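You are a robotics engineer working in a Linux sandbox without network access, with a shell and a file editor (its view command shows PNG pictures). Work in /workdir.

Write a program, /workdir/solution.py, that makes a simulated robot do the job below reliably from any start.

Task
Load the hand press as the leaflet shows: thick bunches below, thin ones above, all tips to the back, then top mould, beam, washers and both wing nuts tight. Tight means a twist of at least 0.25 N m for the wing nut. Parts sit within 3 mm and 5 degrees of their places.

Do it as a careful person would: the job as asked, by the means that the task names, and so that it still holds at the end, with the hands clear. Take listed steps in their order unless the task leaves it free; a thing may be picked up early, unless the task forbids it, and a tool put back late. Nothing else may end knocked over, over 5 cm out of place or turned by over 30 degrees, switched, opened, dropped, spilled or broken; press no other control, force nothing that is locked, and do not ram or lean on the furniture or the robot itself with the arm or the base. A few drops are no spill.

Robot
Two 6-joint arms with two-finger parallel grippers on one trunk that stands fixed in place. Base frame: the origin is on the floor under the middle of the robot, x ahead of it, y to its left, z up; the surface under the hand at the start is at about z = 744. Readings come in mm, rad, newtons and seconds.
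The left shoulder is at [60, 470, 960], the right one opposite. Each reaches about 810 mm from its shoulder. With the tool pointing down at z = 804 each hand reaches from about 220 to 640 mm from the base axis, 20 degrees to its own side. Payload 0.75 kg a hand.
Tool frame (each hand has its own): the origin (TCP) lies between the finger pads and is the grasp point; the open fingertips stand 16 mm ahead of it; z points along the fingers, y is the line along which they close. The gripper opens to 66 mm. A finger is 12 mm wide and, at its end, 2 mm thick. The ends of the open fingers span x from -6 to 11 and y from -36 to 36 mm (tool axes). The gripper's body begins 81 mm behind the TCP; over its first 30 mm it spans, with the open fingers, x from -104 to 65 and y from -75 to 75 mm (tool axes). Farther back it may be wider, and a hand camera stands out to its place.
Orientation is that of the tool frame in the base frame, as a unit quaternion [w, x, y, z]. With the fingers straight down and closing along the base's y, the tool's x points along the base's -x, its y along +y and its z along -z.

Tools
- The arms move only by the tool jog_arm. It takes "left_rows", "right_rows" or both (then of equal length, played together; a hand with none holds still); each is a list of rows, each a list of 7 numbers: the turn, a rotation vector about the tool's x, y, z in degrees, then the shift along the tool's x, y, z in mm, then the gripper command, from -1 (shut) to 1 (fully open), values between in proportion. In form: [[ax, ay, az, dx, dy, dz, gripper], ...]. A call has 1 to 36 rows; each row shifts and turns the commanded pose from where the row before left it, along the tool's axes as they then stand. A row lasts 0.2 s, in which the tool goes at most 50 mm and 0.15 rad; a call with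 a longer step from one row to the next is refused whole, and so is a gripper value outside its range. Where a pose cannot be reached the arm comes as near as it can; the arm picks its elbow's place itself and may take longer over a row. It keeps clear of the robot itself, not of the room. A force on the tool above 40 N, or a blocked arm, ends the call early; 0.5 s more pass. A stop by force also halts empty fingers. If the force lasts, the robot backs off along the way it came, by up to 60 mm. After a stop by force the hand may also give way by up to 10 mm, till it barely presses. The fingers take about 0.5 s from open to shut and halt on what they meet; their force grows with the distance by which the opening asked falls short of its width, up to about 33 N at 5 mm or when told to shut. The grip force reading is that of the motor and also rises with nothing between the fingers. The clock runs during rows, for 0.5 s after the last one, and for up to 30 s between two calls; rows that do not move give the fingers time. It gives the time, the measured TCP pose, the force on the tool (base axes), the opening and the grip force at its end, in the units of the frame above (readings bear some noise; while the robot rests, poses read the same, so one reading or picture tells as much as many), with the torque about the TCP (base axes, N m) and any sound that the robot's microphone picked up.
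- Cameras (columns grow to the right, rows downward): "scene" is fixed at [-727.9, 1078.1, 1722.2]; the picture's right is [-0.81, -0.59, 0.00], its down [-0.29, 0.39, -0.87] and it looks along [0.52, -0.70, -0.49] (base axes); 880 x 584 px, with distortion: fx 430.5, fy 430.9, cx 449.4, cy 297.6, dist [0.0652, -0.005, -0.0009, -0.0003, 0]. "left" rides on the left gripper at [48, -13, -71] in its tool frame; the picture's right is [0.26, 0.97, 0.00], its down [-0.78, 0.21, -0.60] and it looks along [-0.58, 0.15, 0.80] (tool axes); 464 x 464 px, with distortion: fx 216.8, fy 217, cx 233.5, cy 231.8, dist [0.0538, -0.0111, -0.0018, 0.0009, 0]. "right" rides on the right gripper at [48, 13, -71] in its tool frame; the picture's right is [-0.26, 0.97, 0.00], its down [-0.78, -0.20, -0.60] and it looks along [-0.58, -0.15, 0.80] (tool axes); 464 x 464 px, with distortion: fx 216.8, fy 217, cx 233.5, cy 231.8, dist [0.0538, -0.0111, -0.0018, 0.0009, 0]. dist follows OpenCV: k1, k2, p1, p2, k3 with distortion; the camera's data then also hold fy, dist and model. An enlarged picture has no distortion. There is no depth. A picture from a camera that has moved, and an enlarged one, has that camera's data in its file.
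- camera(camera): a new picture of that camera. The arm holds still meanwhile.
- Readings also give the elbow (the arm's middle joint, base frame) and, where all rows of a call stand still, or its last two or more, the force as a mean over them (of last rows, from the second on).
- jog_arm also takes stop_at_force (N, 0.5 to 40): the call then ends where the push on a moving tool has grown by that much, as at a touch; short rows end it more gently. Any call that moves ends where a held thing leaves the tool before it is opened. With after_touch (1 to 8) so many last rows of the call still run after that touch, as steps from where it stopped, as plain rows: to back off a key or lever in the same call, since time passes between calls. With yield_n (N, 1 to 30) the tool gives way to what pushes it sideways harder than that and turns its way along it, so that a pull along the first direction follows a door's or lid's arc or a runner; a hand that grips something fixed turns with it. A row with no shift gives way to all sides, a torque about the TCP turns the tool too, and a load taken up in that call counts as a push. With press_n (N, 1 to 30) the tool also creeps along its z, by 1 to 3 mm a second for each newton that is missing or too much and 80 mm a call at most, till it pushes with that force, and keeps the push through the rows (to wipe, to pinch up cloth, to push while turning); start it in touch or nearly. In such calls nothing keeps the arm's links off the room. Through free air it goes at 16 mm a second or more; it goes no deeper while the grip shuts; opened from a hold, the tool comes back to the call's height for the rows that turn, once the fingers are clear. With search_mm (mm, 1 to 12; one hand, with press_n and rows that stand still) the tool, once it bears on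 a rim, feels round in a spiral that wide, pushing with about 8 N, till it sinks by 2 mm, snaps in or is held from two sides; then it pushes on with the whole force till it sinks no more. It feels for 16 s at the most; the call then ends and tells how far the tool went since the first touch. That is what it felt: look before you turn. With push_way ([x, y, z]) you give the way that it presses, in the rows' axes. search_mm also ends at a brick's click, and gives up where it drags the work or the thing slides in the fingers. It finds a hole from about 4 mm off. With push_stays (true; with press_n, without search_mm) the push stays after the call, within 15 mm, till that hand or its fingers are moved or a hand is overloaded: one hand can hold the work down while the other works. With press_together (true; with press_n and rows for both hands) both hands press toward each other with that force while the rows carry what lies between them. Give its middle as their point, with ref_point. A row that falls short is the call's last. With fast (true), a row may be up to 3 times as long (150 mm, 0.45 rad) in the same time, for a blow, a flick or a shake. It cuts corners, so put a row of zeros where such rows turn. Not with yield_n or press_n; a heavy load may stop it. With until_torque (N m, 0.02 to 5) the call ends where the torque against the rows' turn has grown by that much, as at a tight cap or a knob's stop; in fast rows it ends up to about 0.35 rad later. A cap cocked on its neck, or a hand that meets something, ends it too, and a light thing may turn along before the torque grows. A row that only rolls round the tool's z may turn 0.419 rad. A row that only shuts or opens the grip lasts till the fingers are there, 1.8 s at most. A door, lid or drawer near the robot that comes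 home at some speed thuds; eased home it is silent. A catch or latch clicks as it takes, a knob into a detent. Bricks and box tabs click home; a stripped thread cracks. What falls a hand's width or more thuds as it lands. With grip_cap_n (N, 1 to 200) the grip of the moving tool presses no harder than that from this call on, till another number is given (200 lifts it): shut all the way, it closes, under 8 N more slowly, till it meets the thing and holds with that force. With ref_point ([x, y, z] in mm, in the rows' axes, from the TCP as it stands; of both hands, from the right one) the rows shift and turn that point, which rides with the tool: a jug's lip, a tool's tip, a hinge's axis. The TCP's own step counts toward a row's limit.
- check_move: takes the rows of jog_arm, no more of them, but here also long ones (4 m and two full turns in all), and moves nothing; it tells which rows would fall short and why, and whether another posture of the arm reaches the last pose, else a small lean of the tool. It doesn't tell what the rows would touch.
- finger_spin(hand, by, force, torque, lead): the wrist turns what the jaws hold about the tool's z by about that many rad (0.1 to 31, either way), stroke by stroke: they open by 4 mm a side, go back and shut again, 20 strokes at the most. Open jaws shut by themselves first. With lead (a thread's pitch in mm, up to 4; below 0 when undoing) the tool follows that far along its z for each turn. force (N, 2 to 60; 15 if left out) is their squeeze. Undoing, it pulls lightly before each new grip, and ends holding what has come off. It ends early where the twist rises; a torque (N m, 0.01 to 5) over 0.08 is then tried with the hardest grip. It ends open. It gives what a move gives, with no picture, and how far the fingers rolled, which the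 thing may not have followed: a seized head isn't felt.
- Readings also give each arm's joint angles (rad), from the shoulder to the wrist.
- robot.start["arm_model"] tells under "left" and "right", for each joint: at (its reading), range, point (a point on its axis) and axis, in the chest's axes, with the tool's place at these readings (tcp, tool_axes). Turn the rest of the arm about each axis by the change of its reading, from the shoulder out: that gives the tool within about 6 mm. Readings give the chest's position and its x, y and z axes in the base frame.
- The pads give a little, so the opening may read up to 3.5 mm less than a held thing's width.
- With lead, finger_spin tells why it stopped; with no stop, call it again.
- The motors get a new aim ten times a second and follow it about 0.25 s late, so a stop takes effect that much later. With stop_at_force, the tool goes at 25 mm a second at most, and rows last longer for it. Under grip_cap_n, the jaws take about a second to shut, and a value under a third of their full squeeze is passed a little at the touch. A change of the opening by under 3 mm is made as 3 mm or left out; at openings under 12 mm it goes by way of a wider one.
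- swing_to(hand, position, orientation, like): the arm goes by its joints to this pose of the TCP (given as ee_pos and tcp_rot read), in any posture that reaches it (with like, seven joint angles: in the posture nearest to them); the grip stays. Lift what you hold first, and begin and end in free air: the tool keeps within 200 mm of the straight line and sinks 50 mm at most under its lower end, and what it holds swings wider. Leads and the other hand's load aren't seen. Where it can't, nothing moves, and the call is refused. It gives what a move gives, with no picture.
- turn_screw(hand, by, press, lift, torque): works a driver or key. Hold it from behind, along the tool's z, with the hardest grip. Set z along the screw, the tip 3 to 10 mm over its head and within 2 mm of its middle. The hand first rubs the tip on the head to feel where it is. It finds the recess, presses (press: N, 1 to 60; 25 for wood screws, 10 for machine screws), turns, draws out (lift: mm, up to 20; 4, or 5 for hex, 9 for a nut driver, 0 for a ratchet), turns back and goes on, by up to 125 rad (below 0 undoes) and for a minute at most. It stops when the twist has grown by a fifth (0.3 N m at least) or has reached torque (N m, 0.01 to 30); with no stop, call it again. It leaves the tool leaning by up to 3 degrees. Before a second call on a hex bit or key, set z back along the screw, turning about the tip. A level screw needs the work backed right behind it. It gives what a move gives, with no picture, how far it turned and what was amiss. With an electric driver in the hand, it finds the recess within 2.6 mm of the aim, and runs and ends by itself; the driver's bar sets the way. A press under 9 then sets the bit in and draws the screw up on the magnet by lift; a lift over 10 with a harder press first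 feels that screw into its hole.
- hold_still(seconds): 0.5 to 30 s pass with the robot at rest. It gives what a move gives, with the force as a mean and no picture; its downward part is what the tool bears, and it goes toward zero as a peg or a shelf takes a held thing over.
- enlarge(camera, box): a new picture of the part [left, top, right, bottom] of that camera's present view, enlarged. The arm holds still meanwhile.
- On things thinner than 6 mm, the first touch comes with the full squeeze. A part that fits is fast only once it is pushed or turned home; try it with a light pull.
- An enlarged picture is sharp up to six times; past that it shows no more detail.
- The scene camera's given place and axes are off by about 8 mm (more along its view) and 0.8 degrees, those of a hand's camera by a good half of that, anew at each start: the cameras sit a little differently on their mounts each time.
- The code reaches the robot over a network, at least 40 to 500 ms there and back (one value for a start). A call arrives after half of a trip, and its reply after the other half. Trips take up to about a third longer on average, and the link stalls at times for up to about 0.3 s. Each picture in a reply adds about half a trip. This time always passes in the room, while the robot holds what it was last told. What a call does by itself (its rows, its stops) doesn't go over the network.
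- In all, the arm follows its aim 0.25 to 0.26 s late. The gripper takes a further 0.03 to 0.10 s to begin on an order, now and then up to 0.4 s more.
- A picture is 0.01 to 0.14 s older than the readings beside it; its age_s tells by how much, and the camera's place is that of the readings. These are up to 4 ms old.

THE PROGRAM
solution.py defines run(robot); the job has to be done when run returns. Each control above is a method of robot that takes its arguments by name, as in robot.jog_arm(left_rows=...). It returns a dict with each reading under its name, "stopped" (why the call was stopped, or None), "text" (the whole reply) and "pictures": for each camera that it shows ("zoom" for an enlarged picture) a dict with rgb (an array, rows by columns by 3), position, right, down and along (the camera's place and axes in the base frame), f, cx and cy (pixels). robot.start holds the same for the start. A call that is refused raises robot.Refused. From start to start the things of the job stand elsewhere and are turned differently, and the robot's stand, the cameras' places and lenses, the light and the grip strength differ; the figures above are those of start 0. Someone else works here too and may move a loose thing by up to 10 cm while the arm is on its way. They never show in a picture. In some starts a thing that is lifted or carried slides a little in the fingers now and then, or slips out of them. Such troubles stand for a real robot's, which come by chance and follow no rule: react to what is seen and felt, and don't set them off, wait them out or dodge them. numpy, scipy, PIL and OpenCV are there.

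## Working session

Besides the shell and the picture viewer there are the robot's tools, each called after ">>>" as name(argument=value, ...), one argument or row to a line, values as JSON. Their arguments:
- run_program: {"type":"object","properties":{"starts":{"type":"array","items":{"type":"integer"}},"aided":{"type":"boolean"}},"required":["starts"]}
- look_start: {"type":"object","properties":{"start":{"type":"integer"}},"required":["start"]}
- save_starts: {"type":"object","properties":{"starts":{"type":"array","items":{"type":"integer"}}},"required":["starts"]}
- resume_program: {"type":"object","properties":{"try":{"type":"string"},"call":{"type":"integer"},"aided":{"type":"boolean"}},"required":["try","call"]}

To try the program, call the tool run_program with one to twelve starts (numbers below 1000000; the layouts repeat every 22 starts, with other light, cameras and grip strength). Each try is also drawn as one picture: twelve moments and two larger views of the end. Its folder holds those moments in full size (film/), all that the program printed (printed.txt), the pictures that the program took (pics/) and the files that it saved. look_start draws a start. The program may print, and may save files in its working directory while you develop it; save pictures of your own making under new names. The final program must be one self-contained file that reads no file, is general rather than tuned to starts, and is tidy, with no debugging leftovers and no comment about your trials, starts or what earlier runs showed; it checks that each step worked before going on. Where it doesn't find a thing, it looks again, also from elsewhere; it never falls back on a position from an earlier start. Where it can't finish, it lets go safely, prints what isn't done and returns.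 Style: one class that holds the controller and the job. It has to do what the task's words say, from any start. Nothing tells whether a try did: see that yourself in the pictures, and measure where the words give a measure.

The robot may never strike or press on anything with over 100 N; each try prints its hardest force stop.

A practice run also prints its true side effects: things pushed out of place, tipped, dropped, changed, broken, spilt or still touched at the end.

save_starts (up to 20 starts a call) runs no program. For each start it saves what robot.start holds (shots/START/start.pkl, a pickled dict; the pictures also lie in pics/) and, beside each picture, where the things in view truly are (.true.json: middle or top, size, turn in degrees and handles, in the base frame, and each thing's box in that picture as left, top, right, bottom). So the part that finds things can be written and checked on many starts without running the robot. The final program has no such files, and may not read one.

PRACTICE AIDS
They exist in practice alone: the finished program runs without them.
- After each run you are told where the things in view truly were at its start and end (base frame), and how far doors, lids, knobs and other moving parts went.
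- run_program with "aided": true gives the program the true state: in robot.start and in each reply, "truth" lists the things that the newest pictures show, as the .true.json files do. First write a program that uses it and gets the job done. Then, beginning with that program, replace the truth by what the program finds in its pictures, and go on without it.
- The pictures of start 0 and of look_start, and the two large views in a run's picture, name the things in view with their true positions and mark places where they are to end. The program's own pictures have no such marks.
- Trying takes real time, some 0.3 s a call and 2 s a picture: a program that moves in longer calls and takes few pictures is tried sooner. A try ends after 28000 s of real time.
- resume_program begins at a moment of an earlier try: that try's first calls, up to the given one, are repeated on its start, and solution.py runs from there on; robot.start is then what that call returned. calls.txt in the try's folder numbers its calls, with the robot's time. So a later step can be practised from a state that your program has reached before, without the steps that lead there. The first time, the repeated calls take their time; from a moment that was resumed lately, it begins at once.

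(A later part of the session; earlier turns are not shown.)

```bash
cd /workdir/dev; cat parts/90_job*; cat parts/75_handle*
```

```text
    # ------------------------------------------------------------------ the job

    def advance(self, thing, goal):
        """Makes one move that brings a thing towards a pose, and tells whether it has got there."""
        move = self.plan(thing, goal)
        hand, near = (move.pick.hand, move.pick.over) if move else (self.nearer_hand(thing.middle), None)
        self.park(OTHER[hand])
        views = self.inspect(hand, thing, near)
        threaded = self.threaded(thing)
        if threaded and (thing.kind == "wing nut" or thing.kind == "washer" and thing.pose[2, 3] < goal[2, 3] + 2):
            return True
        if not (move := self.plan(thing, goal)):
            raise Trouble(f"no hand can bring the {thing.kind} to its place")
        self.say('plan', move.pick.hand, move.cost, move.put.goal, move.pick.hold.pose[:3, 3], show(thing.pose))  #DBG
        way = move.pick
        self.park(OTHER[way.hand])
        self.grasp(thing, way, views)
        if threaded:
            way.pose = level(thing.pose, goal[2, 3])
            self.watch(way.hand)
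            self.slide_down(way)
            self.release(way)
            return True
        if not way.hold.lifts:
            way.pose = self.tow(way.hand, 100) @ self.arms[way.hand].hold
            self.release(way)
            return False
        self.heave(way)
        self.put(move.put)
        return move.put.goal

    def strays(self, thing, views):
        """Fits of a bunch across the ridges beside its groove, whose bare rim may pass for it. The best come first."""
        groove = level(thing.pose, thing.pose[2, 3])
        fits = [self.best_fit(thing, [groove @ pose], views, self.looseness(thing)) for pose in ACROSS]
        fits = [fit for fit in fits
                if fit.share > 0.55 and np.abs(apply(inverse(groove) @ fit.pose, thing.shape.skin)[:, 0]).max() > 17]
        return self.distinct(thing, sorted(fits, key=lambda fit: -fit.met))

    def check_seat(self, thing):
        """Makes sure with both cameras that a thing which has been let go sits where it was meant to."""
        shape, meant = thing.shape, thing.pose
        views = [self.zoom(hand, apply(meant, shape.skin), 14) for hand in HANDS]
        fit = self.refit(thing, views, spread=leeway(THREADED if thing.kind in LAYERS else shape.loose, meant))
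        if thing.kind in BUNCHES:
            fit = next((stray for stray in self.strays(thing, views) if stray.met > fit.met + 12), fit)
        miss = apply(fit.pose, shape.skin) - apply(meant, shape.skin)
        self.say('SEAT', thing.kind, fit.share, fit.met, miss[:, 2].max(), mm(gap(meant, fit.pose) @ leeway(1, self.press.pose)))  #DBG
        if not self.convincing(thing, fit, 0.2, 0.5) or max(miss[:, 2].max(), norm(miss.mean(0)[:2])) > TOLERANCE:
            thing.pose = fit.pose
            raise Trouble(f"the {thing.kind} is not in its place")
        if thing.kind not in BUNCHES:
            thing.pose = level(fit.pose, meant[2, 3])

    def next_thing(self, kind):
        """The topmost thing of a kind that is still to be loaded. Looks round if none is known."""
        loose = [thing for thing in self.of_kind(kind) if not thing.done]
        if not loose:
            fits = self.find_small(Thing(kind, None), self.look_round(), self.bench_grid(2), 1)
            if not fits:
                raise Trouble(f"a {kind} is nowhere to be seen")
            loose = [Thing(kind, fits[0].pose)]
            self.things += loose
        return max(loose, key=lambda thing: thing.middle[2])

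    def load(self, thing, goal):
        """Brings a thing to its place in the press."""
        if not any(self.advance(thing, goal) for _ in range(5)):
            raise Trouble(f"the {thing.kind} does not get to its place")
        if thing.kind == "wing nut":
            self.run_down(thing, 5)
        else:
            self.check_seat(thing)
        thing.done = True

    def check_washer(self, goal):
        """Makes sure that the washer under a nut's place still lies flat, and loads it anew if not."""
        washer = min(self.of_kind("washer"), key=lambda thing: norm(thing.middle - goal[:3, 3]))
        self.insist(self.load, washer, level(goal, washer.pose[2, 3]))

    def run_down(self, nut, slack):
        if not self.screw(nut, slack):
            raise Trouble("the wing nut does not go down its rod")

    def tighten(self):
        """Runs both nuts down, tightens both, and then the first again, as the second may have drawn the beam down.

        Neither goes down before both are on: a touch on one end of the beam would flick up a bare washer at the other.
        """
        first, second = self.of_kind("wing nut")
        for nut in (first, second):
            self.insist(self.run_down, nut, 0.6)
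        self.mark('20')  #DBG
        tight = {nut for nut in (first, second, first) if self.insist(self.screw, nut)}
        self.say('SLACK', self.slack(first), self.slack(second))  #DBG
        if len(tight) < 2:
            raise Trouble("a wing nut cannot be felt to be tight")

    def withdraw(self):
        for hand in HANDS:
            self.park(hand)

    def insist(self, step, *arguments):
        """Does a step with free hands, and does it anew where it goes wrong."""
        self.mishaps = []
        for attempts_left in range(PATIENCE, -1, -1):
            try:
                for hand in HANDS:
                    self.let_go(hand)
                return step(*arguments)
            except FAILURES as trouble:
                self.say('TROUBLE', trouble)  #DBG
                self.mishaps += [self.tool(hand) for hand in HANDS]
                if not attempts_left:
                    raise trouble

    def run(self):
        """Does the leaflet's steps in their order, or as many of them as it can."""
        to_do = [(kind, frame((x, 0, height))) for kind, places, height in STEPS for x in places]
        to_do = to_do[max(0, sum(t.done for t in self.things) - 1):]  #DBG
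        try:
            self.things or (  #DBG
            self.take_stock(self.insist(self.look_round))
            , self.mark('0'))  #DBG
            while to_do:
                kind, place = to_do[0]
                if kind == "wing nut":
                    self.check_washer(self.press.pose @ place)
                self.insist(self.load, self.insist(self.next_thing, kind), self.press.pose @ place)
                to_do.pop(0)
                self.mark(str(19 - len(to_do)))  #DBG
            self.tighten()
            print("The press is loaded and both wing nuts are tight.")
        except FAILURES as trouble:
            undone = "".join(f"loading {count} x {kind}, " for kind, count in Counter(k for k, _ in to_do).items())
            print(f"Stopped: {trouble}. Not done: {undone}tightening the wing nuts.")
        try:
            self.insist(self.withdraw)
        except FAILURES as trouble:
            print(f"The hands are not clear: {trouble}.")


def run(robot):
    PressLoader(robot).run()

    # ------------------------------------------------------------------ handling things

    def looseness(self, thing):
        """How far a thing may be from the pose that it is taken to have."""
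        askew = thing.kind in LAYERS and thing.pose[2, 3] > self.table + 3
        return leeway(ASKEW if askew else thing.shape.loose, thing.pose)

    def refit(self, thing, views, poses=None, spread=None):
        """The fit of a thing at or near the pose that it is taken to have.

        A bunch's outline is faint on the middle mould and like that of an empty groove, so its colour counts too.
        """
        for view in views:
            self.anchor(view)
        thing.screens = self.obstacles([thing, *self.of_kind("rack", "board")])
        fit = self.best_fit(thing, [thing.pose] if poses is None else poses, views,
                            self.looseness(thing) if spread is None else spread)
        if thing.kind in BUNCHES:
            faint = self.ground(fit.pose[None, :3, 3], [self.middle])[0] > self.table
            fit.share += 0.13 * faint - 0.6 * max(0.5 - self.likeness(thing, fit.pose, views), 0)
        return fit

    def close_up(self, hand, thing, side=Z, near=None):
        """An enlarged picture of a thing from close by."""
        self.face(hand, thing, 120, side, near)
        return self.zoom(hand, apply(thing.pose, thing.shape.skin), 14)

    def close_ups(self, hand, thing, near):
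        """Pictures of a thing from close by: from two sides unless it is large and lies flat."""
        if thing.kind in LAYERS and thing.pose[2, 2] > 0.999:
            return [self.close_up(hand, thing, Z, near)]
        across = thing.pose[:3, 1] if thing.kind in BUNCHES else self.arms[hand].shoulder - thing.middle + Y
        across = unit(np.cross(across, Z))
        across *= np.sign(across @ (self.arms[hand].shoulder - thing.middle))
        first = self.close_up(hand, thing, Z - 0.45 * across, near)
        return [first, self.close_up(hand, thing, unit(first.pose[:3, 3] - thing.middle) + 0.9 * across, near)]

    def measure(self, thing, views):
        """The best fit of a thing in any of the ways in which it may lie or hang near where it is taken to be."""
        flat, others = level(thing.pose, thing.pose[2, 3]), [other for other in self.things if other is not thing]
        if thing.kind in LAYERS and self.on_rods(thing.shape, flat):
            perches = [flat, *(level(flat, self.table + z) for z in range(36, 140, 12))]
            return self.refit(thing, views, perches, leeway(THREADED, flat))
        guesses = [flat]
        if thing.kind in BUNCHES:
            guesses = [flat @ frame(along * Y) @ turn for along in (0, -16, 16) for turn in turns(Z, (0, 180))]
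        if thing is self.middle:
            guesses += [self.resting(thing, flat @ frame(along * X), others) for along in (-GROOVE, GROOVE)]
        if thing is self.beam:
            guesses = [self.resting(thing, flat @ frame(across * Y), others) for across in (0, -18, 18)]
        fits = [self.refit(thing, views, [thing.pose, *guesses])]
        if thing is self.beam and fits[0].share < 0.8:
            fits.append(self.best_fit(Thing("beam on its side", None), guesses, views, leeway(thing.shape.loose)))
            fits[-1].pose = fits[-1].pose @ ON_SIDE
        for rod in (self.press.pose @ frame(x * X) for x in ROD_X if len(thing.shape.holes) == 1):
            if norm((rod - flat)[:2, 3]) < 30:
                perches = [rod @ moved(turn, z * Z) @ frame(-3 * tilt * Y, rot_x(tilt))
                           for z, tilt in ((119, 0), (127, 0), (129, 0.5), (129, 0.9), (129, 1.3))
                           for turn in turns(Z, range(0, 360, 30))]
                fits.append(self.best_fit(thing, perches, views, leeway(PERCHED)))
        return max(fits, key=lambda fit: fit.merit)

    def inspect(self, hand, thing, near=None):
        """Measures a thing from close by, after seeking it if it is not where it was. Gives the views."""
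        missed, views, mould = [], [], "mould" in thing.kind
        while len(missed) < 4:
            if missed:
                self.seek(hand, thing, missed, views)
            views = self.close_ups(hand, thing, near)
            fit = self.measure(thing, views)
            self.say('inspect', thing.kind, fit.share, fit.met, gap(thing.pose, fit.pose)[:3], np.degrees(np.arccos(np.prod([unit(v.pose[:3, 3] - thing.middle) for v in views], 0).sum().clip(-1, 1))))  #DBG
            share = 0.58 - 0.04 * len(missed) if thing.kind in BUNCHES else 0.74 if mould else 0.62
            if self.convincing(thing, fit, 0.27 * len(views), share):
                thing.pose = (self.right_way_round(thing, fit.pose, views) if mould
                              else self.grounded(thing.shape, fit.pose))
                return views
            missed.append(thing.pose[:3, 3])
        raise Trouble(f"the {thing.kind} is nowhere to be seen")

    @staticmethod
    def convincing(thing, fit, part, share=0.62):
        """Whether a fit meets that part of all a thing's edges, and that share of those in view."""
        return fit.share > share and fit.met > part * len(thing.shape.edges)

    def seek(self, hand, thing, missed, views):
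        """Looks for a thing, first round where it was and then all over, but not where it has been missed."""
        if len(missed) == 1:
            self.face(hand, thing, 230)
            views, span = [*views, self.look(hand)], 170 + thing.shape.size
        else:
            views, span = views + self.look_round(), np.inf
        if thing.kind in FLAT:
            thing.pose = self.find_fallen(thing, views, self.bench_grid(5, thing.middle, span))
            return
        fits = [fit for overhang in (-6, 40)
                for fit in self.find_small(thing, views, self.bench_grid(2, thing.middle, span), 1, overhang)
                if fit.worth > 0.08 and all(norm(fit.pose[:3, 3] - place) > 10 for place in missed[1:])]
        if fits:
            thing.pose = max(fits, key=lambda fit: fit.worth).pose

    def grasp(self, thing, way, views):
        hand, hold, arm = way.hand, way.hold, self.arms[way.hand]
        arm.way, thing.pose = way, way.pose
        self.set_grip(hand, way.wide, 1)
        self.travel(hand, way.over)
        view = self.look(hand)
        spread = self.looseness(thing) / 2
        fit = self.fit(thing, thing.pose, [view], spread)
        self.say('hover', fit.share, fit.met, gap(thing.pose, fit.pose)[:3], np.degrees(np.arcsin(self.tool(hand)[2, :2])))  #DBG
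        if not self.convincing(thing, fit, 0.06, 0.35):
            raise Trouble(f"the {thing.kind} has moved")
        thing.pose = self.fit(thing, fit.pose, [*views, view], spread).pose
        grasp = slanted(thing.pose @ hold.pose, way.slant)
        way.pose = grasp @ inverse(hold.pose)
        self.settle(hand, moved(grasp, (way.rise - 4) * Z), 5, 12, 2)
        self.settle(hand, moved(grasp, 16 * unit(Z - grasp[2, 1] * grasp[:3, 1])), 1.5, 4)
        self.settle(hand, moved(grasp, hold.sink * Z), 1.2, 1, 3)
        if hold.sink:
            self.glide(hand, grasp, 3, free=False)
        self.say('at grasp', gap(grasp, self.tool(hand)))  #DBG
        self.set_grip(hand, 0, 1, grip_cap_n=thing.shape.squeeze)
        self.say('shut', self.opening(hand), self.reading[hand + '_grasp_force'])  #DBG
        if abs(self.opening(hand) - hold.width + 1) > 3.5:
            raise Trouble(f"the fingers missed the {thing.kind}")
        arm.held, arm.load, arm.width = thing, thing.shape.weight, self.opening(hand)
        thing.matt = thing.kind in BUNCHES
        arm.hold = moved(inverse(hold.pose), (inverse(self.tool(hand)) @ grasp)[:3, 3] * (1, 0, 1))

    def tow(self, hand, most):
        """Draws a grasped thing over the table towards the shoulder, by at most that much, as far as there is room."""
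        thing = self.arms[hand].held
        inward, obstacles = unit((self.arms[hand].shoulder - thing.middle) * (1, 1, 0)), self.obstacles([thing])
        steps = leading(self.clearance(apply(thing.pose, thing.shape.skin) + length * inward, obstacles) > 5
                        for length in np.arange(4, most + 4, 4))
        goal = moved(self.tool(hand), 4 * steps * inward)
        if steps:
            self.say('tow', 4 * steps) #DBG
            self.glide(hand, moved(goal, 3 * Z), 4, free=False)
        return goal

    def heave(self, way):
        """Lifts a thing that has just been grasped. What is too heavy at that reach is first drawn nearer."""
        hand, thing = way.hand, self.arms[way.hand].held
        excess = self.overload(hand, self.tool(hand), thing.shape.weight, thing.middle)
        self.glide(hand, moved(self.tow(hand, excess / (ARM_WEIGHT + thing.shape.weight)), way.rise * Z), 8)
        self.check_hold(hand)

    def check_hold(self, hand):
        if abs(self.opening(hand) - self.arms[hand].width) > 2.7:
            raise Trouble(f"the {self.arms[hand].held.kind} has slipped")

    def feel_hold(self, hand):
        """Measures where a hand holds its thing, which may have slid in the fingers."""
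        arm, thing = self.arms[hand], self.arms[hand].held
        views = [self.zoom(eye, apply(thing.pose, thing.shape.skin), 18) for eye in HANDS]
        self.check_hold(hand)
        tool = self.tool(hand)
        fit = self.refit(thing, views, spread=lever(thing.pose[:3, 3] - tool[:3, 3]) @ leeway(thing.shape.slide, tool))
        self.say('hold', fit.share, fit.met, mm(gap(arm.hold, inverse(tool) @ fit.pose)))  #DBG
        thing.pose, arm.hold = fit.pose, inverse(tool) @ fit.pose
        if thing.kind not in BUNCHES and (fit.share < 0.5 or norm(rotvec(arm.hold @ arm.way.hold.pose)) > 0.4):
            raise Trouble(f"the {thing.kind} has turned in the fingers")

    def lower(self, way, height, step=5.0, forward=0.0):
        """Takes a held thing to a height on its rods, and tells how far it has stayed above that."""
        arm, goal = self.arms[way.hand], level(way.pose, self.table + height)
        goal = moved(goal, -forward * self.press.pose[:3, 1])
        self.glide(way.hand, goal @ inverse(arm.hold), step, free=False, rest=1)
        self.say('lower', height, mm(gap(level(way.pose, self.table), arm.held.pose)), self.reading[way.hand + '_wrist_force'])  #DBG
        return arm.held.pose[2, 3] - goal[2, 3]

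    def watch(self, hand):
        """Turns the other hand's camera on a held thing, from the side that the holding hand cannot judge."""
        thing, other, across = self.arms[hand].held, OTHER[hand], self.tool(hand)[:3, 1]
        across = across * np.sign(across @ (self.arms[other].shoulder - thing.middle))
        self.face(other, thing, 170, across + (1 if thing.kind in BUNCHES else 0.6) * Z)

    def sinks_on(self, way):
        """Lowers a held thing onto the rods' tips, and tells whether its holes have gone over them.

        What has missed one of two rods swings round the other.
        """
        thing, short = self.arms[way.hand].held, self.lower(way, ROD_TOP - 4, 2)
        if thing.kind == "wing nut":
            self.feel_hold(way.hand)
            self.say('tip', mm(gap(level(way.pose, self.table + ROD_TOP), thing.pose)))  #DBG
            return thing.pose[2, 3] < self.table + ROD_TOP - 1.3
        if short > 2.5 and self.lower(way, ROD_TOP - 7, 2) > 3.5:
            return False
        if thing.kind == "washer":
            return self.lower(way, ROD_TOP - 10, 4) < 5.5
        self.lower(way, ROD_STEP + 5, 4)
        return abs(gap(way.pose, thing.pose)[5]) < 0.02

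    def find_rods(self, way):
        """Brings the holes of a held thing over the rods and sets them lightly on the tips."""
        hand, arm, thing = way.hand, self.arms[way.hand], self.arms[way.hand].held
        top = level(way.pose, self.table + ROD_TOP)
        self.watch(hand)
        for attempt in range(10):
            self.feel_hold(hand)
            aside = rot_z(2.4 * attempt) @ X * (attempt > 3)
            self.settle(hand, moved(top, aside + 7 * Z) @ inverse(arm.hold), 3, 10, 1)
            self.settle(hand, moved(top, aside + 3 * Z) @ inverse(arm.hold), 0.6, 1.5, 8)
            self.say('over', mm(gap(top, thing.pose)))  #DBG
            if self.sinks_on(way):
                return
            self.settle(hand, moved(top, 8 * Z) @ inverse(arm.hold), 1.5, 3)
        raise Trouble(f"the {thing.kind} does not go onto the rods")

    def slide_down(self, way):
        """Slides a held thing down the rods, and shakes it where it catches.

        A mould is drawn to the front on the way, so that it clears the bunches' blunt ends.
        """
        thing, seat = self.arms[way.hand].held, way.pose[2, 3] - self.table
        stages = [(ROD_STEP + 5, 0), (ROD_STEP - 8.5 + way.drop, 0), (seat + 16, 0),
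                  (seat - 2.5 + way.drop, 2.5 * ("mould" in thing.kind))]
        for height, forward in stages if thing.kind in LAYERS else [(seat + 7, 0)]:
            for attempt in range(5):
                if thing.pose[2, 3] < self.table + height + 1 or self.lower(way, height, 4, forward) < 4.5:
                    break
                self.bear(way.hand, SHAKE * (1 + attempt / 4))
                self.say('shaken')  #DBG

    def lay_in(self, way):
        """Lowers a bunch into its groove, blunt end first, and draws that end up to the groove's."""
        hand, arm = way.hand, self.arms[way.hand]
        self.watch(hand)
        self.feel_hold(hand)
        side, back = self.press.pose[:3, :2].T
        tool = moved(way.pose @ inverse(arm.hold), way.drop * Z, 0.05 * side)
        self.settle(hand, moved(tool, 3 * back + 9 * Z), 1.5, 4)
        self.settle(hand, moved(tool, 3 * back), 1.2, 1, 3)
        self.glide(hand, moved(tool, -2.5 * back), 2, free=False, rest=1)

    def put(self, way):
        hand, arm, thing = way.hand, self.arms[way.hand], self.arms[way.hand].held
        self.travel(hand, way.over)
        if not way.goal:
            self.settle(hand, moved(way.pose @ inverse(arm.hold), 8 * Z), 2, 4)
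            self.settle(hand, way.pose @ inverse(arm.hold), 2, 1.2, 2)
        elif thing.kind in BUNCHES:
            self.lay_in(way)
        elif thing.kind == "wing nut":
            self.start_nut(way)
        else:
            self.find_rods(way)
            self.slide_down(way)
        self.release(way)

    def release(self, way):
        arm = self.arms[way.hand]
        self.say('at put', way.drop, mm(gap(way.pose, arm.held.pose)), np.degrees(np.arcsin(self.tool(way.hand)[2, :2])))  #DBG
        arm.held.pose, arm.held, arm.load = way.pose, None, 0.0
        self.set_grip(way.hand, way.wide, 1, grip_cap_n=200)
        self.glide(way.hand, moved(self.tool(way.hand), (HOVER - 8 - way.drop) * Z), 12)

    def let_go(self, hand):
        """Lays back whatever a hand still holds, unless it is on the rods, and lifts the hand clear."""
        arm, thing = self.arms[hand], self.arms[hand].held
        if thing:
            near = self.on_rods(thing.shape, thing.pose, 12)
            caught = near and thing.pose[2, 3] < self.table + ROD_TOP - 1.3
            if self.still_holds(hand) and not caught:
                if near:
                    self.lift(hand)
                self.park(OTHER[hand])
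                return self.put(arm.way)
            arm.held, arm.load = None, 0.0
            if not caught:
                below = self.ground(thing.middle[None], [other for other in self.things if other is not thing])
                thing.pose = moved(thing.pose, (below - apply(thing.pose, thing.shape.skin)[:, 2].min()) * Z)
        if arm.grip < 23:
            self.set_grip(hand, min(self.opening(hand) + 14, OPEN), 1, grip_cap_n=200)
            self.lift(hand)
```

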